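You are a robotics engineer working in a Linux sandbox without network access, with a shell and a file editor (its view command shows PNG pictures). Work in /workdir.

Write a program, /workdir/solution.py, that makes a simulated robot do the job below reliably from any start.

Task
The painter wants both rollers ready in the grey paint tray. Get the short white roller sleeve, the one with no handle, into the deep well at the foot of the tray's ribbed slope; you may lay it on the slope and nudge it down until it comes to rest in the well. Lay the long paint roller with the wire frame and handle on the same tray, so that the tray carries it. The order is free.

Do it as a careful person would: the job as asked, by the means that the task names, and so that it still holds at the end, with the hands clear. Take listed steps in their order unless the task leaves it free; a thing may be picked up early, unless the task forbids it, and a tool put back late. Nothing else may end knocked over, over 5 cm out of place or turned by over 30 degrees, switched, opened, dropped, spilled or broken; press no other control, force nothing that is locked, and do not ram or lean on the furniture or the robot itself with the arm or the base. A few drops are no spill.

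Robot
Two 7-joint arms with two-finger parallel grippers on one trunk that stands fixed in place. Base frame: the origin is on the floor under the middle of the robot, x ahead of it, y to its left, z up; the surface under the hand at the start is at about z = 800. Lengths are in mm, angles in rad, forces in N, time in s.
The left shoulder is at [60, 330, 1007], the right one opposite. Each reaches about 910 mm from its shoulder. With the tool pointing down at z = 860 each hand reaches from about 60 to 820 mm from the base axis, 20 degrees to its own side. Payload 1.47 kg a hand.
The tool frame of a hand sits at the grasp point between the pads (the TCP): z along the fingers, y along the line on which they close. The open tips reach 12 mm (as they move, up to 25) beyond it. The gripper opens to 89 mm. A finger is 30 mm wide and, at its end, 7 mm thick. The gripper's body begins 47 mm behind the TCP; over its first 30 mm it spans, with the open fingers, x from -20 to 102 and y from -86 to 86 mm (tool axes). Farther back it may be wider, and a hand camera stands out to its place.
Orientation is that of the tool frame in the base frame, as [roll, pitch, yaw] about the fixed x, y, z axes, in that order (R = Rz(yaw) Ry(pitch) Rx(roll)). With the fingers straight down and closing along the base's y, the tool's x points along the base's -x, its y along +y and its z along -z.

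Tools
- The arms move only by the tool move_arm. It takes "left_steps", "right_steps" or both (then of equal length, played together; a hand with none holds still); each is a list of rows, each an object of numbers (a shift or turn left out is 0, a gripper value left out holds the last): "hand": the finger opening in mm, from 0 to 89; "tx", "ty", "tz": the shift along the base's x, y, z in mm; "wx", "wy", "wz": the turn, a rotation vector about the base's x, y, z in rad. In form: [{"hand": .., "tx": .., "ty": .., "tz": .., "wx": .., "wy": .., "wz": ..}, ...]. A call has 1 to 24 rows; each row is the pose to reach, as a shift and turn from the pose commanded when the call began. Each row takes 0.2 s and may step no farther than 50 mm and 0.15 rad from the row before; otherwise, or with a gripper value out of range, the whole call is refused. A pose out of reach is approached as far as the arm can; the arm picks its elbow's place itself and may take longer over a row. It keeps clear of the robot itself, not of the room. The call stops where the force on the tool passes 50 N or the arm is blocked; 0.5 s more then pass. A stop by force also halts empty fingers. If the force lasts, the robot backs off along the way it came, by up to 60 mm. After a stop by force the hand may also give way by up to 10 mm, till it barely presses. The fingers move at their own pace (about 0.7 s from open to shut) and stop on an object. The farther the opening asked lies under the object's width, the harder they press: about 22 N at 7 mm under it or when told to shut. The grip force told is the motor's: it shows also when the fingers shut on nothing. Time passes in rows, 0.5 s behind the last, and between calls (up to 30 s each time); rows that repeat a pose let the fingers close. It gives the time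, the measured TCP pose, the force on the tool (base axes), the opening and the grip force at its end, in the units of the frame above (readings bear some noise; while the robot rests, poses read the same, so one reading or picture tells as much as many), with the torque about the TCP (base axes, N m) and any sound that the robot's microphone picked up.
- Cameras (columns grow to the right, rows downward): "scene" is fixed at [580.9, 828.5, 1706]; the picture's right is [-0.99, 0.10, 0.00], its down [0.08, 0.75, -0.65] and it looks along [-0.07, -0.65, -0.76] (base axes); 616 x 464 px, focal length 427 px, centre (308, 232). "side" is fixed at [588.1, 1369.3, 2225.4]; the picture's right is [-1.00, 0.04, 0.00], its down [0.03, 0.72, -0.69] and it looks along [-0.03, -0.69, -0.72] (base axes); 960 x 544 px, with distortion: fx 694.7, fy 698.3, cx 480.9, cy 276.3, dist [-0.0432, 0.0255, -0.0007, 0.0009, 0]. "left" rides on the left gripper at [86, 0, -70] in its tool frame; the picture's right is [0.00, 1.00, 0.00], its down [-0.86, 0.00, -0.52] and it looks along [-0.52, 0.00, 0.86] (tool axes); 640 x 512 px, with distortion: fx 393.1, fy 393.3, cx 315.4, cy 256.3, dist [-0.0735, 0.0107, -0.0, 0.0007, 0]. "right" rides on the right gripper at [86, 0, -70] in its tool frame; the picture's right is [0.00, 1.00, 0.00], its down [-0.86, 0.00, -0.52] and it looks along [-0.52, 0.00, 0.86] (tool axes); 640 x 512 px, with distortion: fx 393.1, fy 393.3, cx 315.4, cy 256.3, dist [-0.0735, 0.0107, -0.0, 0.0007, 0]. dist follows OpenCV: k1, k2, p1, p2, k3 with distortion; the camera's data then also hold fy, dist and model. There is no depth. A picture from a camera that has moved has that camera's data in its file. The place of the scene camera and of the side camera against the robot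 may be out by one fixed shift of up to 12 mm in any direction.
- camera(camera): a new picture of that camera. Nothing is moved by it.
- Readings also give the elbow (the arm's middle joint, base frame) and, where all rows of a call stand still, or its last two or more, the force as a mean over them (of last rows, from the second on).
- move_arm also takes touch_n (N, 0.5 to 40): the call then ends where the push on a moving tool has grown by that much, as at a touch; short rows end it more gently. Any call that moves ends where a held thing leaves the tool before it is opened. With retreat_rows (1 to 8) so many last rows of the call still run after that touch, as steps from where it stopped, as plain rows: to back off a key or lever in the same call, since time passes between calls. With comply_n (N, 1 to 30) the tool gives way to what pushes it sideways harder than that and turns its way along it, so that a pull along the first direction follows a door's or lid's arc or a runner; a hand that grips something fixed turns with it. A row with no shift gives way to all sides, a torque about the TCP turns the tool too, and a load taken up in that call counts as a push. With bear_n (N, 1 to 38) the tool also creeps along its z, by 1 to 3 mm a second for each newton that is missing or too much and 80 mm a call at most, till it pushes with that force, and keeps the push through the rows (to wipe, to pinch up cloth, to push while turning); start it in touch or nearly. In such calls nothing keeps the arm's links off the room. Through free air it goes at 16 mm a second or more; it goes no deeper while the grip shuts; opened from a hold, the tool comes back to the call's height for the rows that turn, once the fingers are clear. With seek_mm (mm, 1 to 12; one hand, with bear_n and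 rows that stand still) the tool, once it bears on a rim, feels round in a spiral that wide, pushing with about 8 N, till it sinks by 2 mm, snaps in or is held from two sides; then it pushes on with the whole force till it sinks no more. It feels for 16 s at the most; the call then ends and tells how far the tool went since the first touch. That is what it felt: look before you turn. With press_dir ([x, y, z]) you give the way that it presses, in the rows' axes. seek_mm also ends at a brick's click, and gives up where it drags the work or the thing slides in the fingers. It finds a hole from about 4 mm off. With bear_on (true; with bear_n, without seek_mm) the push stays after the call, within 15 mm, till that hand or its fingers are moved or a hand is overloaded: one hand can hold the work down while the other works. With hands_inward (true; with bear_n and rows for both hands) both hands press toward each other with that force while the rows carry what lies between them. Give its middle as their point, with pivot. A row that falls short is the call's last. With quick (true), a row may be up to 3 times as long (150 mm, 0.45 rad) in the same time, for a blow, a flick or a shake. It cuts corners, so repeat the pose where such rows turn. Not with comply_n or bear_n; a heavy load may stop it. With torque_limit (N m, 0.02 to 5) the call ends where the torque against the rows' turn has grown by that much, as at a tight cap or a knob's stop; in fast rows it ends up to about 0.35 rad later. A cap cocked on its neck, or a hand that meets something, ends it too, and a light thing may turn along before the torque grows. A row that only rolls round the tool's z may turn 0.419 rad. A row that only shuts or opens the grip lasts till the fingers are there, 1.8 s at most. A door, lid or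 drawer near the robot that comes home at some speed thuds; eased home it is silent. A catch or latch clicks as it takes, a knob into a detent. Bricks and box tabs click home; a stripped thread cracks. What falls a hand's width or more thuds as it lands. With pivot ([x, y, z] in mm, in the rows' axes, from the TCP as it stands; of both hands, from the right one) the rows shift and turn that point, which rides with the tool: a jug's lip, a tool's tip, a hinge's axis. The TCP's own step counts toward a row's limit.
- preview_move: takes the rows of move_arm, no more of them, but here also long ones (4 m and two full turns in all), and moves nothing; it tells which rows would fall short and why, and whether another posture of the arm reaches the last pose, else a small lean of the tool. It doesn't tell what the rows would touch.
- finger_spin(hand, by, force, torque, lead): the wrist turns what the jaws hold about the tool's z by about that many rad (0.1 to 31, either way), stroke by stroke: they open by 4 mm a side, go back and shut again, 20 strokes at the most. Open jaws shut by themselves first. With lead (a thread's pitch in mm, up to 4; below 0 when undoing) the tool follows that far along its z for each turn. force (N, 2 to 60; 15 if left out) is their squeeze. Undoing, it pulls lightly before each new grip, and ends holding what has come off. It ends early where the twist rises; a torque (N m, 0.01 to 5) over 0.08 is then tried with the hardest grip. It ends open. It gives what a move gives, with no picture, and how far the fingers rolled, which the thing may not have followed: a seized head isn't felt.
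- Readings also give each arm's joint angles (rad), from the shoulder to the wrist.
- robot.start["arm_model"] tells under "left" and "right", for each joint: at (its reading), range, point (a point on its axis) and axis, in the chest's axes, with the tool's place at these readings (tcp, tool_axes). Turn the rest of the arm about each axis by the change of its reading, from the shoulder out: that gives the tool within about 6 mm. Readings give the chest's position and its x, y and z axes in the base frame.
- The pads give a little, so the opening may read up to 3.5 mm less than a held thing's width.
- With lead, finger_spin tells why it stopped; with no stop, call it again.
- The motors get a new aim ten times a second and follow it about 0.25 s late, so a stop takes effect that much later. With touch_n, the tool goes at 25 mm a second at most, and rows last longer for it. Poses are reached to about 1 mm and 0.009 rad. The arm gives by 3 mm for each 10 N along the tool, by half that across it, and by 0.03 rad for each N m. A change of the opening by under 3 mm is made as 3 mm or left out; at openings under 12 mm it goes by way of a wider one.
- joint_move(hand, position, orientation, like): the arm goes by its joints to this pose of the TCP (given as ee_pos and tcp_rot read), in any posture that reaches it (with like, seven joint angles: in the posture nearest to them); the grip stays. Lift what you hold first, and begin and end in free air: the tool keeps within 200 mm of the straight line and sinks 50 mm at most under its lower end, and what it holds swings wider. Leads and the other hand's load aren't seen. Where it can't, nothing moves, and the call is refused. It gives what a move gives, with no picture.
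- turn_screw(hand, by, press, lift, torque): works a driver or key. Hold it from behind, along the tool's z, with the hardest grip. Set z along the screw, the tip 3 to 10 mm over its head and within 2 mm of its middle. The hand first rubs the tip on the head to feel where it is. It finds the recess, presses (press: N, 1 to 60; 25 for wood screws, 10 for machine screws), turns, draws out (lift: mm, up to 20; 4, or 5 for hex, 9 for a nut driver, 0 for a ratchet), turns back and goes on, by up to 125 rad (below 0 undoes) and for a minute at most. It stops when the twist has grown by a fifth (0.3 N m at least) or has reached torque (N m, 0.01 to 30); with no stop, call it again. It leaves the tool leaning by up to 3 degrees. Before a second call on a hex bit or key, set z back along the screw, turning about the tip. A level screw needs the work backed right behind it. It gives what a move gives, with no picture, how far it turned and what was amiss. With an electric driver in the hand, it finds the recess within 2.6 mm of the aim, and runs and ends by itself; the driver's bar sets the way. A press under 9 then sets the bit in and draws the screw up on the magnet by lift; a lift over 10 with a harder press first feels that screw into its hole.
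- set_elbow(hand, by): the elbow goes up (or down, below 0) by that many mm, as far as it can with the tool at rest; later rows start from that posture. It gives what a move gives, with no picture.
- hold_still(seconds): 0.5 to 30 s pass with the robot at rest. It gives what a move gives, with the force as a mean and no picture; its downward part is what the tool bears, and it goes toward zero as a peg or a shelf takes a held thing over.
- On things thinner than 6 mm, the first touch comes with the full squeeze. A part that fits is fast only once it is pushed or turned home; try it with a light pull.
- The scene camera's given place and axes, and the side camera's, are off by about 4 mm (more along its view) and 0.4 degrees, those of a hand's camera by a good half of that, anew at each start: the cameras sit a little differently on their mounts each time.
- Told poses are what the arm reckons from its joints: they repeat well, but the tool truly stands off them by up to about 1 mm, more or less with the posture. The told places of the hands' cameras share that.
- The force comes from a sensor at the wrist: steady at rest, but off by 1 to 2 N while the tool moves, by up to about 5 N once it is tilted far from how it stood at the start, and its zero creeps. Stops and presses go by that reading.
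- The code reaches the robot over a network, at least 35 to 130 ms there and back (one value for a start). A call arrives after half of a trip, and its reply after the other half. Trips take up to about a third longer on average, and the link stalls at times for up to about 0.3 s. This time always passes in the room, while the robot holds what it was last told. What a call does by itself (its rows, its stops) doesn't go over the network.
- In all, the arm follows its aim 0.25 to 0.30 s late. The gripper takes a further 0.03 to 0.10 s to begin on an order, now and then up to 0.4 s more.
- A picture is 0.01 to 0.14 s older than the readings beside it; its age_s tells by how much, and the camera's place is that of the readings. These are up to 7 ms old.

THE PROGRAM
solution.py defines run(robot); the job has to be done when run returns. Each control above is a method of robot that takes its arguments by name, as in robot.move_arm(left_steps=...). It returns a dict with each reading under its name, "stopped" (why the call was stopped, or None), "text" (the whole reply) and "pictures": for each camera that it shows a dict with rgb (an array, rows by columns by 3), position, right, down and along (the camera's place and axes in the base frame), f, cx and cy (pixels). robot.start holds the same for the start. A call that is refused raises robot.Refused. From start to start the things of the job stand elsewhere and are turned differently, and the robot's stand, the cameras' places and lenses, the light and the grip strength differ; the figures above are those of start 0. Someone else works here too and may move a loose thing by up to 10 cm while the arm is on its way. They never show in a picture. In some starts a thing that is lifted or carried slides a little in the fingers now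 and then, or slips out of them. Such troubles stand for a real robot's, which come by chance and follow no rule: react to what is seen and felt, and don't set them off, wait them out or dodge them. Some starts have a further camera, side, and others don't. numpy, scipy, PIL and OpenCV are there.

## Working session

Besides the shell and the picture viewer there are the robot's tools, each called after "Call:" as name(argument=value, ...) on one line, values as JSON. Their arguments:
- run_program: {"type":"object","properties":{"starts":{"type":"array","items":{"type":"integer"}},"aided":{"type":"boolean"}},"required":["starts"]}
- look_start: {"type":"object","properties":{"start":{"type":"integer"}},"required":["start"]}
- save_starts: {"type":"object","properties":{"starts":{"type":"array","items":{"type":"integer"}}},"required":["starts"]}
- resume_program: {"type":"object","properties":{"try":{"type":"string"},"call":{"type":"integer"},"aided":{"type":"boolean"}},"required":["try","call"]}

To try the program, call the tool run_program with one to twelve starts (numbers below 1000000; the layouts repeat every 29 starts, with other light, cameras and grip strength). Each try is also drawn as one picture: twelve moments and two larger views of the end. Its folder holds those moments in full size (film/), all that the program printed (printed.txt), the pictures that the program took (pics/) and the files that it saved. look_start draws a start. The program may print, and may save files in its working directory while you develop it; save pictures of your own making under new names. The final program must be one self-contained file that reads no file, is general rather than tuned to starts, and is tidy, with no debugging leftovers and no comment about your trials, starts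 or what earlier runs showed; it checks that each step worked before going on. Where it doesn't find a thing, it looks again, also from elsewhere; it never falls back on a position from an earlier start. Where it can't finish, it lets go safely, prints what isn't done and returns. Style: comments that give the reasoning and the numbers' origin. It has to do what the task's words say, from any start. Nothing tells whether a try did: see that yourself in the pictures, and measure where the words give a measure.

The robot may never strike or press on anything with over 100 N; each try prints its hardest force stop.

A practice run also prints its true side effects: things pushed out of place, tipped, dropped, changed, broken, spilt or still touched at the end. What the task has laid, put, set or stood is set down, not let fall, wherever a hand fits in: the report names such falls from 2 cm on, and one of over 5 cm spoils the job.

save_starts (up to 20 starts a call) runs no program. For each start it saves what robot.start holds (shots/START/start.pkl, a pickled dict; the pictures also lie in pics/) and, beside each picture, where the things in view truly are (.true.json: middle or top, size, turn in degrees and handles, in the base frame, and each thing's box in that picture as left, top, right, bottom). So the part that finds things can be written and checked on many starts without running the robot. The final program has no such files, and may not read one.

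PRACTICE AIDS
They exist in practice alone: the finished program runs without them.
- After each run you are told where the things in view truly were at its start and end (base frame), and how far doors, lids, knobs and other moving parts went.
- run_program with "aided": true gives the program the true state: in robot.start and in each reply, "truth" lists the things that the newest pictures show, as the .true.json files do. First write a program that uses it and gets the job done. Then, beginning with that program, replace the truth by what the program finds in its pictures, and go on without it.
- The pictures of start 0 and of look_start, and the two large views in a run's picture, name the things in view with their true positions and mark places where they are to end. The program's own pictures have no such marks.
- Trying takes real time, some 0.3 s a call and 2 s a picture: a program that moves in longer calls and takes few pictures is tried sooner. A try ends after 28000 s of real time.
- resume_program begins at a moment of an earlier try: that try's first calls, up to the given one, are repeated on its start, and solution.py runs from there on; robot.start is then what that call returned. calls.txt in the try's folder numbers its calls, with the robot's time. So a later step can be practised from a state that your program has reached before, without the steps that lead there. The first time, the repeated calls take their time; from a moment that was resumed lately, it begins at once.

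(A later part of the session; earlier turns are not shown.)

```bash
cd /workdir && cat src/p2_arm.py
```

```text
# -------------------------------------------------------------------------------------- arms

DOWN = np.diag([-1.0, 1.0, -1.0])           # fingers down, closing along y
CAMERA_AT = np.array([86.0, 0.0, -70.0])    # tool frame
CAMERA_AIM = 0.40       # things this far off the tool's z show well above the fingers
OPEN = 89.0
TRAVEL_Z = 1000.0       # fingertips 25 mm over the tallest thing on the bench, the sander
STRETCH = 636.0         # shoulder to wrist is 649 mm by the arm model; keep the elbow bent
ELBOW_UP = [0.0, -0.4, 0.0, 1.9, 0.0, 1.6, 0.0]     # joint angles, the rolling ones in mid-range
TOUCH = 4.0             # N; twice the force reading's error while the tool moves


class Mishap(Exception):
    """A step didn't work out; look again and retry."""


def tip_reach(opening):
    """How far the fingertips reach beyond the TCP: they swing on 55 mm links, from 12 to 25 mm."""
    return np.sqrt(55.0 ** 2 - (opening / 2 - 8.4) ** 2) - 29.5


def finger_parts(opening):
    """Corners of both fingers and of their links, in the tool's frame."""
    tip = tip_reach(opening) + 1.0
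    finger = [(-1.0, tip), (9.0, tip), (-1.0, -30.0), (20.0, -25.0)]
    links = [(0.0, -24.0), (22.0, -24.0), (-12.0, -55.0), (45.0, -55.0)]
    return [np.array([(x, sign * (opening / 2 + y), z) for x in (-17.0, 17.0) for y, z in part])
            for sign in (1, -1) for part in (finger, links)]


def shifted(pose, shift):
    return Pose(pose.p + shift, pose.R)


def backed_off(pose, distance):
    return shifted(pose, -distance * pose.R[:, 2])


def chain(outer, inner):
    """A pose given in the frame `outer`, in that frame's parent."""
    return Pose(outer.p + outer.R @ inner.p, outer.R @ inner.R)


def inverse(pose):
    return Pose(-pose.R.T @ pose.p, pose.R.T)


def close_to(a, b, distance, angle):
    return np.linalg.norm(a.p - b.p) < distance and Rotation.from_matrix(a.R.T @ b.R).magnitude() < angle


def carried(pose, cylinder):
    """A cylinder given in the frame `pose`, in that frame's parent."""
    return Cylinder(pose.p + pose.R @ cylinder.centre, pose.R @ cylinder.axis)


def axes_from(x, z):
    """Axes with this x, and z as near to the given one as that allows."""
    z = unit(z - dot(z, x) * x)
    return np.column_stack([x, np.cross(z, x), z])


def lean_and_twist(R, near):
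    """Split a tool orientation into a twist about the vertical (the one nearest `near`) and a lean."""
    normal = np.cross(-UP, R[:, 2])
    lean = unit(normal) * np.arctan2(np.linalg.norm(normal), -R[2, 2])
    upright = turned(-lean) @ R @ DOWN
    twist = np.arctan2(upright[1, 0], upright[0, 0])
    return lean, near + (twist - near + np.pi) % (2 * np.pi) - np.pi


class Arm:
    """One arm with its gripper and camera."""

    def __init__(self, robot, side):
        self.robot, self.side = robot, side
        self.sign = 1.0 if side == "left" else -1.0
        self.shoulder = np.array([60.0, 330.0 * self.sign, 1007.0])
        self.wood = wood_colour(robot.start["pictures"][side])
        self.reading = robot.start
        self.other = None       # the other arm: every reply tells of both
        self.load = None        # narrowest and widest opening that mean a thing is still held
        self.heavy_end = None   # tool frame: the end that sinks if a long load sags in the fingers
        self.taken_at = None    # the pose in which it was taken from where it lay
        self.let_go_at = None   # where the hand last gave up or lost a thing

    @property
    def pose(self):
        return Pose(np.array(self.reading[self.side + "_ee_pos"], float),
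                    Rotation.from_euler("xyz", self.reading[self.side + "_tcp_rot"]).as_matrix())

    @property
    def opening(self):
        return self.reading[self.side + "_opening"]

    @property
    def twist(self):
        """The last joint turns nearly a full circle: its reading tells which lap the tool is on."""
        joint = self.reading[self.side + "_joint angles"][6]
        return lean_and_twist(self.pose.R, self.easy_twist(self.pose.p) + self.sign * joint)[1]

    # ---- planning

    def heading(self, point):
        return np.arctan2(point[1] - self.shoulder[1], point[0] - self.shoulder[0])

    def easy_twist(self, point):
        """The twist with the last joint in mid-range: the camera on the side away from the shoulder."""
        return self.sign * np.pi + self.heading(point)

    def twist_for(self, pose):
        return lean_and_twist(pose.R, self.easy_twist(pose.p))[1]

    def strain(self, pose):
        """A cost that grows to 0.5 as the last joint nears its limit."""
        return 0.05 * (self.twist_for(pose) - self.easy_twist(pose.p)) ** 2

    def reaches(self, pose):
        """By the arm model the wrist is 247 mm behind the TCP and 76 mm off the tool's axis."""
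        arm = pose.p - 247.0 * pose.R[:, 2] - self.shoulder
        along = arm @ pose.R[:, 2]
        return np.hypot(along, np.linalg.norm(arm - along * pose.R[:, 2]) - 76.0) < STRETCH

    def lifted(self, pose, height):
        """The pose raised to that height, and drawn toward the shoulder as far as reach demands."""
        pose = Pose(np.append(pose.p[:2], max(height, pose.p[2])), pose.R)
        for _ in range(40):
            if self.reaches(pose):
                break
            pose = shifted(pose, -10.0 * level(self.heading(pose.p)))
        return pose

    def route(self, goal):
        """Poses that lead to the goal over everything on the bench."""
        start = self.pose
        rise = [self.lifted(start, TRAVEL_Z)] if start.p[2] < TRAVEL_Z - 10.0 else []
        over = [self.lifted(goal, TRAVEL_Z)] if goal.p[2] < TRAVEL_Z - 10.0 else []
        return rise + over + [goal]

    def path(self, start, twist, goal, step, turn_step):
        """Poses and twists on the way to the goal, turning the way that the last joint allows."""
        lean, twist = lean_and_twist(start.R, twist)
        goal_lean, goal_twist = lean_and_twist(goal.R, twist)
        if abs(goal_twist - twist) > 0.9:
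            goal_twist = self.twist_for(goal)
        turn = np.linalg.norm(goal_lean - lean) + abs(goal_twist - twist)
        count = int(max(np.linalg.norm(goal.p - start.p) / step, turn / turn_step)) + 1
        way = []
        for share in np.arange(1, count + 1) / count:
            now = twist + share * (goal_twist - twist)
            R = turned(lean + share * (goal_lean - lean)) @ turned(UP * now) @ DOWN
            way.append((Pose(start.p + share * (goal.p - start.p), R), now))
        return way

    def rows(self, way):
        """A path as shifts and turns from where the tool is; the turns run on without a jump."""
        start, rows, last = self.pose, [], np.zeros(3)
        for pose, _ in way:
            turn = Rotation.from_matrix(pose.R @ start.R.T).as_rotvec()
            last = min(turn, turn - 2 * np.pi * unit(turn), key=lambda w: np.linalg.norm(w - last))
            rows.append(dict(zip(("tx", "ty", "tz", "wx", "wy", "wz"),
                                 map(float, [*(pose.p - start.p), *last]))))
        return rows

    def can_follow(self, poses):
        """Ask the controller whether the arm gets through these poses from where it is."""
        way = [(self.pose, self.twist)]
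        for pose in poses:
            way += self.path(*way[-1], pose, 1000.0, 1.2)
        try:
            reply = self.robot.preview_move(**{self.side + "_steps": self.rows(way[1:])})
        except self.robot.Refused:
            return False
        return "fall short" not in reply["text"]

    # ---- moving

    def note(self, reply):
        """Take in a reply. Fingers that have shut further, or the robot's own notice, tell of a loss."""
        self.reading = self.other.reading = reply
        for arm in (self, self.other):
            told = "left the tool" in (reply["stopped"] or "") and not arm.other.load
            if arm.load and (told or not arm.load[0] < arm.opening < arm.load[1]):
                arm.load, arm.let_go_at = None, arm.pose.p
                raise Mishap(f"the {arm.side} hand lost what it held")

    def send(self, rows, **options):
        """Run rows; returns why they stopped, if they did."""
        try:
            self.note(self.robot.move_arm(**{self.side + "_steps": rows}, **options))
        except self.robot.Refused as refusal:
            raise Mishap(f"a move was refused: {refusal}") from refusal
        return self.reading["stopped"]

    def move(self, goal, opening=None, feel=False):
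        """Go to a pose. With `feel` a contact ends the move; returns whether one did."""
        # Rows may step 50 mm and 0.15 rad. A load is moved more gently, a touch in short rows.
        step, turn_step = (10.0, 0.03) if feel else (30.0, 0.1) if self.load else (45.0, 0.13)
        for _ in range(5):
            way = self.path(self.pose, self.twist, goal, step, turn_step)
            rows = self.rows(way[:22])
            if opening is not None:
                rows[0]["hand"] = float(opening)
            stopped = self.send(rows, **({"touch_n": TOUCH} if feel else {}))
            if stopped and feel:
                return True
            if stopped:
                raise Mishap(f"the {self.side} arm was stopped: {stopped}")
            if len(rows) == len(way):
                break
        if not close_to(self.pose, goal, 6.0, 0.06):
            raise Mishap(f"the {self.side} arm fell short of its aim")
        return False

    def travel(self, goal, opening=None):
        for pose in self.route(goal):
            self.move(pose, opening if self.pose.p[2] > TRAVEL_Z - 20.0 else None)

    def park(self):
        """Up and on its own side, out of the other arm's way, with the elbow up and the wrist unwound."""
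        point = np.array([420.0, 360.0 * self.sign, 1150.0])
        pose = Pose(point, turned(UP * self.easy_twist(point)) @ DOWN)
        if close_to(self.pose, pose, 20.0, 0.1):
            return
        if self.pose.p[2] < TRAVEL_Z + 30.0:
            self.move(self.lifted(self.pose, TRAVEL_Z + 50.0))      # a joint move may sag by 50 mm
        try:
            self.note(self.robot.joint_move(
                hand=self.side, position=point.tolist(), like=ELBOW_UP,
                orientation=Rotation.from_matrix(pose.R).as_euler("xyz").tolist()))
        except self.robot.Refused:
            self.move(pose)

    def make_room(self, place):
        """Get out of the way of the other arm, which is to work at that place."""
        if self.sign * (self.pose.p[1] - place[1]) < 500.0 or self.pose.p[2] < TRAVEL_Z:
            self.park()

    # ---- gripping

    def grip(self, narrowest, widest):
        """Shut the fingers; their opening tells whether the thing is between them."""
        self.send([{"hand": 0.0}])
        if not narrowest < self.opening < widest:
            self.release()
            raise Mishap(f"the {self.side} hand didn't get hold")
        self.load, self.heavy_end, self.taken_at = (narrowest, widest), None, self.pose

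    def release(self):
        """Open by 10 mm a side: enough for the fleece to spring back, and little enough for the well."""
        if self.load:
            self.load, self.let_go_at = None, self.pose.p
        self.send([{"hand": float(min(self.opening + 20.0, OPEN))}])

    def set_down(self, pose):
        """Lower the load until it is borne; returns whether that is within 20 mm of the pose.

        A long load that has sagged touches early with its heavy end. The hand then goes on down,
        turning about that end, so that the other end doesn't fall.
        """
        if not self.move(shifted(pose, UP * -20.0), feel=True):
            return False
        p, R = self.pose
        if self.heavy_end is not None and p[2] > pose.p[2] + 8.0:
            lever = R @ self.heavy_end
            angle = min((p[2] - pose.p[2] + 5.0) / np.linalg.norm(lever), 0.35)
            turn = turned(angle * unit(np.cross(lever, UP)))
            self.move(Pose(p + lever - turn @ lever, turn @ R), feel=True)
        return self.pose.p[2] < pose.p[2] + 20.0

    def put_back(self):
        """Set the load down where it was taken or, failing that, right below."""
        place = self.taken_at
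        try:
            if place:
                self.travel(shifted(place, UP * 70.0))
        except Mishap:
            place = None
        if self.load:
            self.set_down(place or Pose(np.append(self.pose.p[:2], BENCH + 30.0), self.pose.R))
            self.release()

    # ---- looking

    def view(self):
        """A picture, with the fingers and their links marked as hiding what lies behind."""
        pose = self.pose
        hidden = [corners @ pose.R.T + pose.p for corners in finger_parts(self.opening)]
        return View(self.robot.camera(camera=self.side)["pictures"][self.side], self.wood, hidden)

    @staticmethod
    def viewpoint(target, distance, heading, slant):
        """The pose in which the camera looks at the target along `heading`, `slant` off the vertical."""
        sight = np.sin(slant) * level(heading) - np.cos(slant) * UP
        R = axes_from(np.cos(slant) * level(heading) + np.sin(slant) * UP, sight)
        R = R @ turned([0.0, CAMERA_AIM, 0.0])
        return Pose(target - distance * sight - R @ CAMERA_AT, R)

    def look(self, target, distance, swings=(-0.16, 0.16)):
        """Pictures of a place from above, as steeply as the arm reaches; two give its depth."""
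        heading = self.heading(target)
        for slant in np.arange(0.0, 1.0, 0.1):
            middle = self.viewpoint(target, distance, heading, slant)
            orbits = [turned(level(heading) * swing) for swing in swings]
            poses = [Pose(target + orbit @ (middle.p - target), orbit @ middle.R) for orbit in orbits]
            poses = [shifted(pose, UP * max(0.0, TRAVEL_Z - pose.p[2])) for pose in poses]
            if all(self.reaches(pose) for pose in poses):
                break
        else:
            raise Mishap(f"the {self.side} hand can't look there")
        self.other.make_room(target)
        views = []
        for pose in sorted(poses, key=lambda pose: np.linalg.norm(pose.p - self.pose.p)):
            self.travel(pose, OPEN)
            views.append(self.view())
        return views
```

```bash
cd /workdir && cat src/p3_job.py; cat build.sh; cat dev/wrap.py; cat dev/x_drop.py; cat dev/brief.sh
```

```text
# ------------------------------------------------------------------------------------ grasps

Grasp = namedtuple("Grasp", "cost pose opening widths")
HOVER = 100.0           # the hand comes down on a thing from this far above it
SLEEVE_WIDTHS = (24.0, 44.0)    # the fleece squashes from 40 to about 32 mm
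HEAD_WIDTHS = (50.0, 62.0)
WIRE_WIDTHS = (2.5, 10.0)       # the wire is 6 mm thick


def crosswise_grasps(arm, point, axis, room, top, width, opening, widths):
    """Ways to take a lying rod of that width, with `room` under its axis and things up to `top` over it.

    Far places need the tool to lean: freely along the rod with the camera's side up, but only a
    little about the rod, or the lower finger would meet the ground.
    """
    corners = np.array([(x, sign * (w / 2 + 7.0), tip_reach(w))
                        for x in (-15.0, 15.0) for sign in (1, -1) for w in (width, opening)])
    for flip, pitch, roll in product((1, -1), np.arange(0.0, 0.65, 0.12), (0.0, 0.12, -0.12, 0.24, -0.24)):
        square = axes_from(flip * axis, -UP)
        local = turned([roll, 0.0, 0.0]) @ turned([0.0, pitch, 0.0])
        # Stay back until the tips clear the ground and the gripper's body clears the rod.
        back = max(4.0, ((corners @ local[2]).max() - room + 2.5) / local[2, 2],
                   (top + 4.0 + 20.0 * np.sin(pitch)) / local[2, 2] - 47.0)
        pose = backed_off(Pose(point, square @ local), back)
        # The pads must still reach well past the rod's middle.
        if tip_reach(width) - back > 9.0 and arm.reaches(pose) and arm.reaches(shifted(pose, UP * HOVER)):
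            yield Grasp(pitch + 1.5 * abs(roll) + arm.strain(pose), pose, opening, widths)


def end_grasps(arm, sleeve):
    """Ways to take the standing sleeve by its top, which leaves the rest free for the other hand."""
    axis = sleeve.axis * np.sign(sleeve.axis[2])
    point = sleeve.centre + axis * (SLEEVE.length / 2 - 15.0)
    for turn, pitch in product((0.0, 0.8, -0.8), np.arange(0.0, 0.65, 0.12)):
        ahead = level(arm.heading(point) + turn)
        pose = Pose(point, axes_from(unit(ahead - dot(ahead, axis) * axis), -axis) @ turned([0.0, pitch, 0.0]))
        if arm.reaches(pose) and arm.reaches(shifted(pose, UP * HOVER)):
            yield Grasp(pitch + 0.3 * abs(turn), pose, 74.0, SLEEVE_WIDTHS)


def stands(sleeve):
    return abs(sleeve.axis[2]) > 0.8


def sleeve_grasps(arm, sleeve):
    if stands(sleeve):
        return list(end_grasps(arm, sleeve))
    grasps = []
    for offset in (0.0, -28.0, 28.0, -37.0, 37.0):
        for grasp in crosswise_grasps(arm, sleeve.centre + offset * sleeve.axis, sleeve.axis,
                                      SLEEVE.radius, SLEEVE.radius, 32.0, 56.0, SLEEVE_WIDTHS):
            # The right hand must leave the end away from its camera free for the left hand.
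            if arm.side == "left" or offset * (grasp.pose.R[:, 0] @ sleeve.axis) > 0:
                grasps.append(grasp._replace(cost=grasp.cost + abs(offset) / 200.0))
    return grasps


def roller_grasps(arm, roller):
    """By the head or, where that is too far, by the wire near the centre of mass (60 mm from the head).

    By its handle the roller would swivel down between the pads.
    """
    grasps = []
    for offset in (0.0, -25.0, 25.0):
        for grasp in crosswise_grasps(arm, roller.centre + offset * roller.axis, roller.axis, HEAD.radius,
                                      HEAD.radius, 2 * HEAD.radius, 78.0, HEAD_WIDTHS):
            grasps.append(grasp._replace(cost=grasp.cost + abs(offset) / 60.0))
    wire = roller.centre + roller.shift * roller.axis + WIRE_AT * roller.out
    for grasp in crosswise_grasps(arm, wire, roller.out, 22.0, 15.0, 6.0, 36.0, WIRE_WIDTHS):
        grasps.append(grasp._replace(cost=grasp.cost + 1.0))
    return grasps


def meets_tray(grasp, tray, margin):
    """Whether the fingers, set out by that margin, or the gripper's body would come down on the tray."""
    body = np.array(list(product((-20.0, 20.0, 60.0, 102.0), (-45.0, 0.0, 45.0), (-47.0,))))
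    fingers = np.vstack(finger_parts(grasp.opening))
    fingers[:, 1] += margin * np.sign(fingers[:, 1])
    x, y, z = tray.to_own(np.vstack([fingers, body]) @ grasp.pose.R.T + grasp.pose.p).T
    return bool(np.any(z < tray_top(x, y) - 3.0))


# ------------------------------------------------------------------------------------ places

HEAD_X = 70.0           # on the slope, so that the handle's black part rests on the far rim
SLEEVE_X = -100.0       # mid-way between the well's end wall and the step
SLEEVE_Y = 48.0         # to one side, where the handle won't hide it
CARRY_Z = 975.0         # the head's axis; the roller then clears the paint can, 128 mm tall
TURN_X = 560.0          # here the handle swings clear of both the wall and the robot
MEETING = np.array([440.0, -60.0, 955.0])   # of the hands; the sleeve stays off the open primer pot


def roller_frame(roller):
    """Origin in the head's middle, x toward the handle, z on the upper side."""
    normal = np.cross(roller.out, roller.axis)
    return Pose(roller.centre, axes_from(roller.out, normal * np.sign(normal[2])))


def roller_goal(tray):
    """The head across the slope (on 1 mm ribs), the handle over the well and on the rim behind it."""
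    z = slope_z(HEAD_X) + HEAD.radius + 1.3
    rise = (RIM_Z + GRIP.radius - z) / (HEAD_X + TRAY_HALF[0] - RIM_WIDTH / 2)
    return Pose(tray.to_base([HEAD_X, 0.0, z]), axes_from(unit(UP * rise - level(tray.yaw)), UP))


def roller_way(arm, grasp_pose, roller, tray):
    """Tool poses that lift the roller, turn it level in free space and bring it over its place."""
    start, goal = roller_frame(roller), roller_goal(tray)
    in_hand = chain(inverse(start), grasp_pose)
    frames = [Pose(np.append(start.p[:2], max(CARRY_Z, start.p[2] + HOVER)), start.R)]
    turn = arm.twist_for(chain(goal, in_hand)) - arm.twist_for(grasp_pose)
    if abs(turn) > 0.35:
        middle = np.array([TURN_X, np.clip(tray.y, 280.0, 400.0), CARRY_Z])
        frames += [Pose(middle, turned(-UP * rest) @ goal.R)
                   for rest in np.linspace(turn, 0.0, int(abs(turn) / 0.8) + 2)]
    frames.append(Pose(np.append(goal.p[:2], CARRY_Z), goal.R))
    return [arm.lifted(chain(frame, in_hand), 0.0) for frame in frames]


def well_pose(arm, held, tray, bridged):
    """The tool's pose that has the held sleeve on the well's floor."""
    # A sleeve held crosswise is to lie level, but the gripper's body has room for little lean.
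    pitch = 0.0 if abs(held.axis[2]) > 0.8 else np.clip(np.arctan(held.axis[2] / held.axis[0]), -0.05, 0.25)
    poses = []
    for side in (1.0, -1.0):
        R = axes_from(side * level(tray.yaw + np.pi / 2), -UP) @ turned([0.0, pitch, 0.0])
        z = WELL_Z + half_height(R @ held.axis, SLEEVE)
        # The camera stays over the tray, off what stands around it, unless the handle is there.
        y = side * (SLEEVE_Y if bridged else -SLEEVE_Y)
        poses.append(Pose(tray.to_base([SLEEVE_X, y, z]) - R @ held.centre, R))
    return min(poses, key=arm.strain)


def in_well(sleeve, tray):
    """On the well's floor, within 10 mm: the slope's foot is 23 mm higher."""
    x, y, z = tray.to_own(sleeve.centre)
    rest = WELL_Z + (SLEEVE.length / 2 if stands(sleeve) else SLEEVE.radius)
    return WELL_X[0] < x < WELL_X[1] and abs(y) < WELL_HALF_Y and z < rest + 10.0


def on_tray(roller, tray):
    """The head on the slope between the side walls, the handle resting on the rim behind the well."""
    x, y, z = tray.to_own(roller.centre)
    end = tray.to_own(roller.centre + HANDLE_END * roller.out)
    return (10.0 < x < 110.0 and abs(y) < 25.0 and z < slope_z(x) + HEAD.radius + 12.0
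            and end[0] < -TRAY_HALF[0] and abs(end[1]) < 90.0)


# --------------------------------------------------------------------------------------- job

# Places to look at, the likeliest first; together the pictures cover the bench.
SLEEVE_SPOTS = [(680, -400), (620, -80), (400, -200), (430, 350), (750, 300), (620, -620), (620, 580)]
ROLLER_SPOTS = [(770, 290), (480, 350), (650, 30), (680, 520)]
TRAY_SPOTS = [(420, 340), (480, 180), (480, 500), (620, 340)]
# Heights of a lying thing's axis: on the bench or in the well, and on the board, slope or rim.
SLEEVE_HEIGHTS = (822.0, 842.0, 864.0)
HEAD_HEIGHTS = (829.0, 850.0, 872.0, 894.0)
# Shares of a cylinder's outline that must lie on edges in the pictures. A thing of another shape
# gets about half, a side and an end. Less will do for the head, as its handle confirms it.
LEAST_SHARE = {SLEEVE: 0.66, HEAD: 0.45}
SURE_TRAY = 0.4         # the rim's inner edge shows in some lights only
ROUNDS = 8              # of looking and moving, for each of the two things


class Job:
    def __init__(self, robot):
        self.left, self.right = Arm(robot, "left"), Arm(robot, "right")
        self.left.other, self.right.other = self.right, self.left
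        self.tray = None
        self.bridge = None      # the long roller, once its handle lies over the well
        self.tried = []         # poses of earlier grasps: a second try takes another, if it can
        self.missed = []        # places where the last look before a grasp didn't show the thing

    # ---- finding

    def look(self, place, distance):
        views = (self.left if place[1] > 0.0 else self.right).look(place, distance)
        for view in views if self.bridge else ():
            view.hide(handle_corners(self.bridge))
        return views

    def find_tray(self):
        for spot in ([self.tray[:2]] if self.tray else []) + TRAY_SPOTS:
            for _ in range(2):
                place = np.array([*spot, RIM_Z], float)
                view, = self.left.look(place, 480.0, swings=(0.0,))
                quality, tray = search_tray(view, self.tray)
                if quality > SURE_TRAY and np.linalg.norm(place[:2] - tray[:2]) < 120.0:
                    self.tray = tray
                    return
                spot = tray[:2]     # seen in part at best: look again from right over it
        raise Mishap("the tray wasn't found")

    def find_cylinders(self, near, spots, size, heights, close_up):
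        """Survey the spots; each likely find is checked by two more pictures from closer up."""
        for spot in ([] if near is None else [near[:2]]) + spots:
            # Farther out, the arm would have to reach past the bench's ends or back to its shoulder.
            place = np.append(np.clip(spot, [330.0, -650.0], [850.0, 620.0]), BENCH + 30.0)
            try:
                for quality, rough in search_bench(self.look(place, 440.0), size, heights)[:3]:
                    if quality > 0.8 * LEAST_SHARE[size]:
                        views = self.look(rough.centre, close_up)
                        found = search_bench(views, size, heights, rough.centre)
                        if found and found[0][0] > LEAST_SHARE[size]:
                            yield found[0][1], views
            except Mishap as mishap:
                print(mishap)
                self.recover()

    def find_sleeve(self, near):
        for sleeve, _ in self.find_cylinders(near, SLEEVE_SPOTS, SLEEVE, SLEEVE_HEIGHTS, 280.0):
            return sleeve
        raise Mishap("the sleeve wasn't found")

    def find_roller(self, near):
        for head, views in self.find_cylinders(near, ROLLER_SPOTS, HEAD, HEAD_HEIGHTS, 400.0):
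            score, roller = find_handle(views, head)
            if score > 0.5:
                return roller
        raise Mishap("the long roller wasn't found")

    def watch_tray(self):
        """Someone may have moved the tray. The left hand is full, so the right one looks from the side."""
        target = self.tray.to_base([0.0, 0.0, RIM_Z + 15.0])
        poses = [Arm.viewpoint(target, 580.0, heading, 0.9) for heading in np.arange(1.2, 2.3, 0.2)]
        poses = [pose for pose in poses if self.right.reaches(pose)]
        # Furthest from the left wrist and forearm first: there they hide least.
        wrist = backed_off(self.left.pose, 220.0).p
        poses.sort(key=lambda pose: -np.linalg.norm(pose.p - wrist) - 0.3 * pose.p[0])
        for pose in poses[::2]:
            if not self.right.can_follow(self.right.route(pose)):
                continue
            self.right.travel(pose, OPEN)
            view = self.right.view()
            quality, tray = max(fit_tray(view, self.tray), search_tray(view, self.tray))
            if quality > SURE_TRAY:
                # The two cameras differ by up to 10 mm, and the view from above was the better one.
                if np.linalg.norm(np.subtract(tray, self.tray) * [1.0, 1.0, TRAY_HALF[0]]) > 12.0:
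                    self.tray = tray
                return

    # ---- taking and laying

    def choose(self, arm, grasps, onward=lambda grasp: []):
        """The cheapest grasp for which the arm gets through the whole way."""
        def cost(grasp):
            tried = sum(close_to(grasp.pose, pose, 15.0, 0.5) for pose in self.tried)
            tight = sum(meets_tray(grasp, self.tray, margin) for margin in (0.0, -4.0, -8.0, -12.0))
            return grasp.cost + 1.5 * (tried + tight)

        failed = []
        for grasp in sorted(grasps, key=cost):
            if any(close_to(grasp.pose, pose, 30.0, 0.15) for pose in failed):
                continue
            if arm.can_follow(arm.route(shifted(grasp.pose, UP * HOVER)) + [grasp.pose] + onward(grasp)):
                return grasp
            failed.append(grasp.pose)
        raise Mishap(f"the {arm.side} hand has no way to take it")

    def take(self, arm, grasp, cylinder, size):
        """Go down on a thing, looking whether it is still there, and grip it. Returns it as last seen."""
        arm.travel(shifted(grasp.pose, UP * HOVER), grasp.opening)
        # If it was missed here before and has been found here again, the close view is at fault.
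        trusted = any(np.linalg.norm(cylinder.centre - place) < 8.0 for place in self.missed)
        shift = np.zeros(3)
        for height in (HOVER / 2, 0.0):
            seen = seen_again(arm.view(), cylinder, size)
            if seen:
                # With the hand turned, the error of the camera's mount points another way: meet half-way.
                shift = (seen.centre - cylinder.centre) * [0.5, 0.5, 0.0]
            elif not trusted:
                self.missed.append(cylinder.centre)
                raise Mishap("the thing isn't where it was seen")
            pose = shifted(grasp.pose, shift + UP * height)
            if arm.move(pose, feel=True) and arm.pose.p[2] > pose.p[2] + 5.0:
                self.tried.append(grasp.pose)
                raise Mishap("the hand met something on its way down")
        self.tried.append(grasp.pose)
        arm.grip(*grasp.widths)
        return cylinder._replace(centre=cylinder.centre + shift)

    def lay(self, pose_for):
        """Lower the left hand's load until the tray bears it, let go and draw away.

        pose_for(tray) tells where that should be. A load may have slid in the fingers, so it is
        the touch that counts; but one that comes much too high is the rim or something else.
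        """
        left = self.left
        for _ in range(3):
            self.watch_tray()
            pose, height = pose_for(self.tray), left.pose.p[2]
            left.move(left.lifted(pose, height))
            left.move(shifted(pose, UP * 70.0))
            if left.set_down(pose):
                left.release()
                left.move(backed_off(left.pose, 60.0))
                return
            left.move(left.lifted(left.pose, height))
        raise Mishap("the tray wasn't felt where it is seen")

    def hand_over(self, held):
        """Pass the sleeve from the right hand to the left; returns it in the left tool's frame."""
        right, left = self.right, self.left
        held = held._replace(axis=held.axis * np.sign(held.axis @ held.centre))    # toward the free end
        # The hands meet at right angles, each leaning 45 degrees from its own side.
        down_left, down_right = unit(np.array([0.0, 1.0, -1.0])), unit(np.array([0.0, -1.0, -1.0]))
        if abs(held.axis[2]) > 0.7:
            axis, closing = down_left, level(0.0)       # held by its end
        else:
            axis, closing = level(0.0), -down_right     # held crosswise
        R = axes_from(axis, closing) @ axes_from(held.axis, np.array([0.0, 1.0, 0.0])).T
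        left.make_room(MEETING)
        right.move(Pose(MEETING - R @ held.centre, R))
        # 20 mm off its middle the left fingers clear the right ones. They stay 7 mm back, so that
        # the sleeve will reach the well's floor before their tips do.
        sleeve = carried(right.pose, held)
        pose = backed_off(Pose(sleeve.centre + 20.0 * sleeve.axis, axes_from(sleeve.axis, down_right)), 7.0)
        left.travel(backed_off(pose, 110.0), 66.0)
        left.move(backed_off(pose, 60.0))
        try:
            if left.move(pose, feel=True) and not close_to(left.pose, pose, 8.0, 0.1):
                raise Mishap("the left hand met something in the hand-over")
            left.grip(*SLEEVE_WIDTHS)
        except Mishap:
            left.move(backed_off(pose, 110.0))
            raise
        left.taken_at = None
        right.release()
        right.move(backed_off(right.pose, 90.0))
        return carried(inverse(left.pose), sleeve)

    def move_sleeve(self, sleeve):
        # Straight by the left hand where that leans little; else by way of the right hand.
        by_left, by_right = sleeve_grasps(self.left, sleeve), sleeve_grasps(self.right, sleeve)
        easy = not stands(sleeve) and any(grasp.pose.R[2, 2] < -0.95 for grasp in by_left)
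        arm, grasps = (self.left, by_left) if easy or not by_right else (self.right, by_right)
        arm.other.make_room(sleeve.centre)
        sleeve = self.take(arm, self.choose(arm, grasps), sleeve, SLEEVE)
        held = carried(inverse(arm.pose), sleeve)
        held = Cylinder(held.centre * [1, 0, 1], unit(held.axis * [1, 0, 1]))    # centred by the pads
        arm.move(arm.lifted(arm.pose, arm.pose.p[2] + 130.0))
        if arm is self.right:
            held = self.hand_over(held)
            # End first until over the tray: should it fall, it won't roll in under the rim.
            self.left.move(Pose(self.tray.to_base([0.0, 0.0, MEETING[2]]), axes_from(level(np.pi / 2), -UP)))

        def pose_for(tray):
            return well_pose(self.left, held, tray, self.bridge is not None)

        self.left.move(self.left.lifted(pose_for(self.tray), MEETING[2]))
        self.lay(pose_for)

    def move_roller(self, roller):
        left = self.left

        def onward(grasp):
            return roller_way(left, grasp.pose, roller, self.tray)

        self.right.make_room(roller.centre)
        grasps = [grasp._replace(cost=grasp.cost + left.strain(onward(grasp)[-1]))
                  for grasp in roller_grasps(left, roller)]
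        grasp = self.choose(left, grasps, onward)
        head = self.take(left, grasp, Cylinder(roller.centre, roller.axis), HEAD)
        roller = roller._replace(centre=head.centre)
        in_hand = chain(inverse(roller_frame(roller)), left.pose)
        # The centre of mass lies between head and wire: the end beyond it is the one that may sink.
        end = roller.centre + (GRIP_AT + 20.0) * roller.out * (grasp.widths is HEAD_WIDTHS)
        left.heavy_end = left.pose.R.T @ (end - left.pose.p)
        for pose in roller_way(left, left.pose, roller, self.tray):
            left.move(pose)
        self.lay(lambda tray: chain(roller_goal(tray), in_hand))

    # ---- the whole

    def recover(self):
        """Set down what is still held and bring both arms into their resting posture."""
        for arm in sorted((self.right, self.left), key=lambda arm: bool(arm.load)):
            try:
                if arm.load:
                    arm.put_back()
                arm.park()
            except Mishap as mishap:
                print(mishap)

    def see_to(self, find, is_done, move, near):
        """Look for a thing and move it until it is seen in its place. Returns it there, or None."""
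        for _ in range(ROUNDS):
            try:
                thing = find(near)
                near = thing.centre
                if self.tray is None or np.linalg.norm(near[:2] - self.tray[:2]) < 300.0:
                    self.find_tray()
                if is_done(thing, self.tray):
                    return thing
                move(thing)
            except Mishap as mishap:
                print(mishap)
                self.recover()
            for arm in (self.right, self.left):
                if arm.let_go_at is not None:
                    near, arm.let_go_at = arm.let_go_at, None
        return None

    def still_in_well(self, spot):
        """Look at that spot of the tray, past the long roller's handle."""
        place = self.tray.to_base(spot)
        try:
            found = search_bench(self.look(place, 280.0), SLEEVE, SLEEVE_HEIGHTS, place)
        except Mishap as mishap:
            print(mishap)
            return False
        return any(quality > LEAST_SHARE[SLEEVE] and in_well(sleeve, self.tray) for quality, sleeve in found)


def run(robot):
    job = Job(robot)
    job.recover()
    sleeve_near = roller_near = None
    for _ in range(2):
        # The sleeve comes first, as the long roller's handle will bridge the well.
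        sleeve = job.see_to(job.find_sleeve, in_well, job.move_sleeve, sleeve_near)
        spot = sleeve and job.tray.to_own(sleeve.centre)
        job.bridge = None
        roller = job.bridge = job.see_to(job.find_roller, on_tray, job.move_roller, roller_near)
        if sleeve is None or job.still_in_well(spot):
            break
        sleeve_near, roller_near, sleeve = sleeve.centre, roller and roller.centre, None
    job.recover()
    if sleeve is None:
        print("Not done: the sleeve isn't seen in the tray's well.")
    if roller is None:
        print("Not done: the long roller isn't seen on the tray.")
    if sleeve and roller:
        print("Both rollers are seen in their places.")
#!/bin/sh
cd /workdir
cat src/p1_see.py src/p2_arm.py src/p3_job.py > src/sol.py
if [ "$1" = final ]; then cp src/sol.py solution.py; else cat src/sol.py dev/wrap.py $1 > solution.py; fi
python3 -c "import ast;ast.parse(open('solution.py').read())"


# ======== practice wrapper (not part of the final program)
import pickle as _pk, time as _tm, builtins as _bi
_run = run
_LOG = []
_ST = {'truth': None, 't': 0, 'n': 0}
_OUT = open('dev.txt', 'w')
def _p(*a): _bi.print(*a, file=_OUT); _OUT.flush()
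def print(*a): _bi.print(*a); _p('**', f"[{_ST['n']}] t={_ST['t']}", *a)
def _tr():
    out = []
    for t in _ST['truth'] or []:
        if 'centre' in t and t['name'] in ('roller sleeve', 'paint roller', 'paint tray'):
            out.append(f"{t['name'].split()[-1]}{[int(c) for c in t['centre']]}y{t['yaw']:.0f}t{t['tilt']}".replace(' ', ''))
    return ' '.join(out)
def _f(x):
    if isinstance(x, Tray): return f'Tray({x.x:.1f},{x.y:.1f},{np.degrees(x.yaw):.1f})'
    if isinstance(x, np.ndarray): return (str(np.round(x).astype(int).tolist() if np.abs(x).max() > 1.5 else np.round(x, 2).tolist()) if x.ndim == 1 else 'z' + _f(x[:, 2]) + 'x' + _f(x[:, 0])).replace(' ', '')
    if isinstance(x, View): return f'V{x.n}'
    if isinstance(x, (tuple, list)): return '(' + ','.join(_f(y) for y in x) + ')'
    if isinstance(x, (float, np.floating)): return f'{x:.2f}'
    return str(x)
_HOOK = []
class _Proxy:
    def __init__(s, r): s.r = r; s.start = r.start; s.Refused = r.Refused
    def __getattr__(s, name):
        def call(**k):
            for h in _HOOK: k = h(s.r, name, k) or k
            try: o = getattr(s.r, name)(**k)
            except s.r.Refused as e: _p('   REFUSED', name, str(e)[:200]); raise
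            _ST['n'] += 1; n = _ST['n']
            if 't' in o: _ST['t'] = o['t']
            if 'left_ee_pos' in o: _ST['last'] = o
            if name == 'camera': _ST['truth'] = o.get('truth')
            if name == 'preview_move' and 'fall short' in o['text']: _p('   preview:', o['text'][:160])
            if name == 'move_arm' and 'out of reach' in o['text']: _p(f'   [{n}] SHORT', [l for l in o['text'].split('\n') if 'out of reach' in l or 'joint angles' in l])
            if o.get('stopped'): _p(f"   [{n}] t={_ST['t']} STOP", o['stopped'][10:60], o.get('left_ee_pos'), o.get('right_ee_pos'), o.get('left_opening'), o.get('right_opening'))
            if o.get('heard'): _p(f'   [{n}] HEARD', o['heard'])
            return o
        return call
_vinit = View.__init__
def _vi(self, picture, wood, hidden=()):
    _vinit(self, picture, wood, hidden); self.n = len(_LOG)
    p = dict(picture); p['rgb'] = cv2.imencode('.png', p['rgb'])[1]
    _LOG.append(dict(pic=p, wood=wood, hidden=hidden, truth=_ST['truth'], call=_ST['n'], t=_ST['t']))
    if _tr() != _ST.get('shown'): _p(f'   V{self.n} [{_ST["n"]}] t={_ST["t"]} truth', _tr()); _ST['shown'] = _tr()
View.__init__ = _vi
def _spy(name, fmt, holder=None):
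    f = globals()[name] if holder is None else holder.__dict__[name]
    def w(*a, **k):
        r = f(*a, **k); _p(f'  {name} [{_ST["n"]}]', fmt(a, r)); return r
    if holder is None: globals()[name] = w
    else: setattr(holder, name, w)
_spy('search_bench', lambda a, r: _f(a[0]) + ' ' + _f(r[:1]) + ' next ' + _f([(q, c.centre.round()) for q, c in r[1:2]]))
_spy('search_tray', lambda a, r: _f(a[0]) + _f(r) + (' local ' + _f(fit_tray(a[0], a[1])) if a[1] else ''))
_spy('find_handle', lambda a, r: _f(r))
_spy('choose', lambda a, r: a[1].side + _f(r[:3]) + (' MEETS' if meets_tray(r, a[0].tray, 0.0) else ''), Job)
_spy('take', lambda a, r: _f(r) + f' open {a[1].opening}', Job)
_spy('lay', lambda a, r: _f(a[1](a[0].tray)) + f' dz {a[0].left.let_go_at[2] - a[1](a[0].tray).p[2]:.1f}', Job)
_JOB = []
_ji = Job.__init__
def _ji2(self, robot): _ji(self, robot); _JOB.append(self)
Job.__init__ = _ji2
def run(robot):
    try: _run(_Proxy(robot))
    finally: _pk.dump(_LOG, open('log.pkl', 'wb'))

_SLV={0:(638,-399),1:(683,-295),2:(631,-385),3:(717,-313),4:(642,-399),5:(647,-499),6:(690,-487),7:(663,-386),8:(740,-418),9:(630,-448),10:(642,-325),11:(719,-323),12:(721,-417),13:(722,-390),14:(646,-511),15:(701,-401),16:(682,-377),17:(669,-381),18:(720,-367),19:(679,-338),20:(683,-439),21:(655,-355),22:(656,-519),23:(671,-516),24:(739,-368),25:(674,-495),26:(653,-374),27:(649,-392),28:(693,-440)}
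# layout: list of (who, nth loaded move, fraction)
_PLAN=__PLAN__
_CNT={}
def _drop(robot,name,k):
    if name!='move_arm' or not _JOB: return
    if 'plan' not in _ST:
        c=[t['centre'] for t in robot.start['truth'] if t['name']=='roller sleeve' and 'centre' in t][0]
        _ST['plan']=list(_PLAN.get(min(_SLV,key=lambda s:np.hypot(_SLV[s][0]-c[0],_SLV[s][1]-c[1])),[]))
    for arm in (_JOB[0].left,_JOB[0].right):
        rows=k.get(arm.side+'_steps')
        if not rows or not arm.load or 'tx' not in rows[0]: continue
        who=arm.side[0]+('s' if arm.load==SLEEVE_WIDTHS else 'r')
        _CNT[who]=_CNT.get(who,0)+1
        for item in _ST['plan']:
            if item[0]==who and item[1]==_CNT[who]:
                i=min(int(item[2]*len(rows)),len(rows)-1)
                rows[i]['hand']=80.0; _ST['plan'].remove(item); _p('** DROP',item,len(rows))
                k[arm.side+'_steps']=rows[:i+3]
                return k
_HOOK.append(_drop)
#!/bin/sh
for d in /workdir/runs/$1_start*; do echo "== $(basename $d)"; grep -E "\*\*|lay |choose|HEARD|SHORT|REFUSED|preview|left the tool" $d/dev.txt | cut -c1-150; done
```

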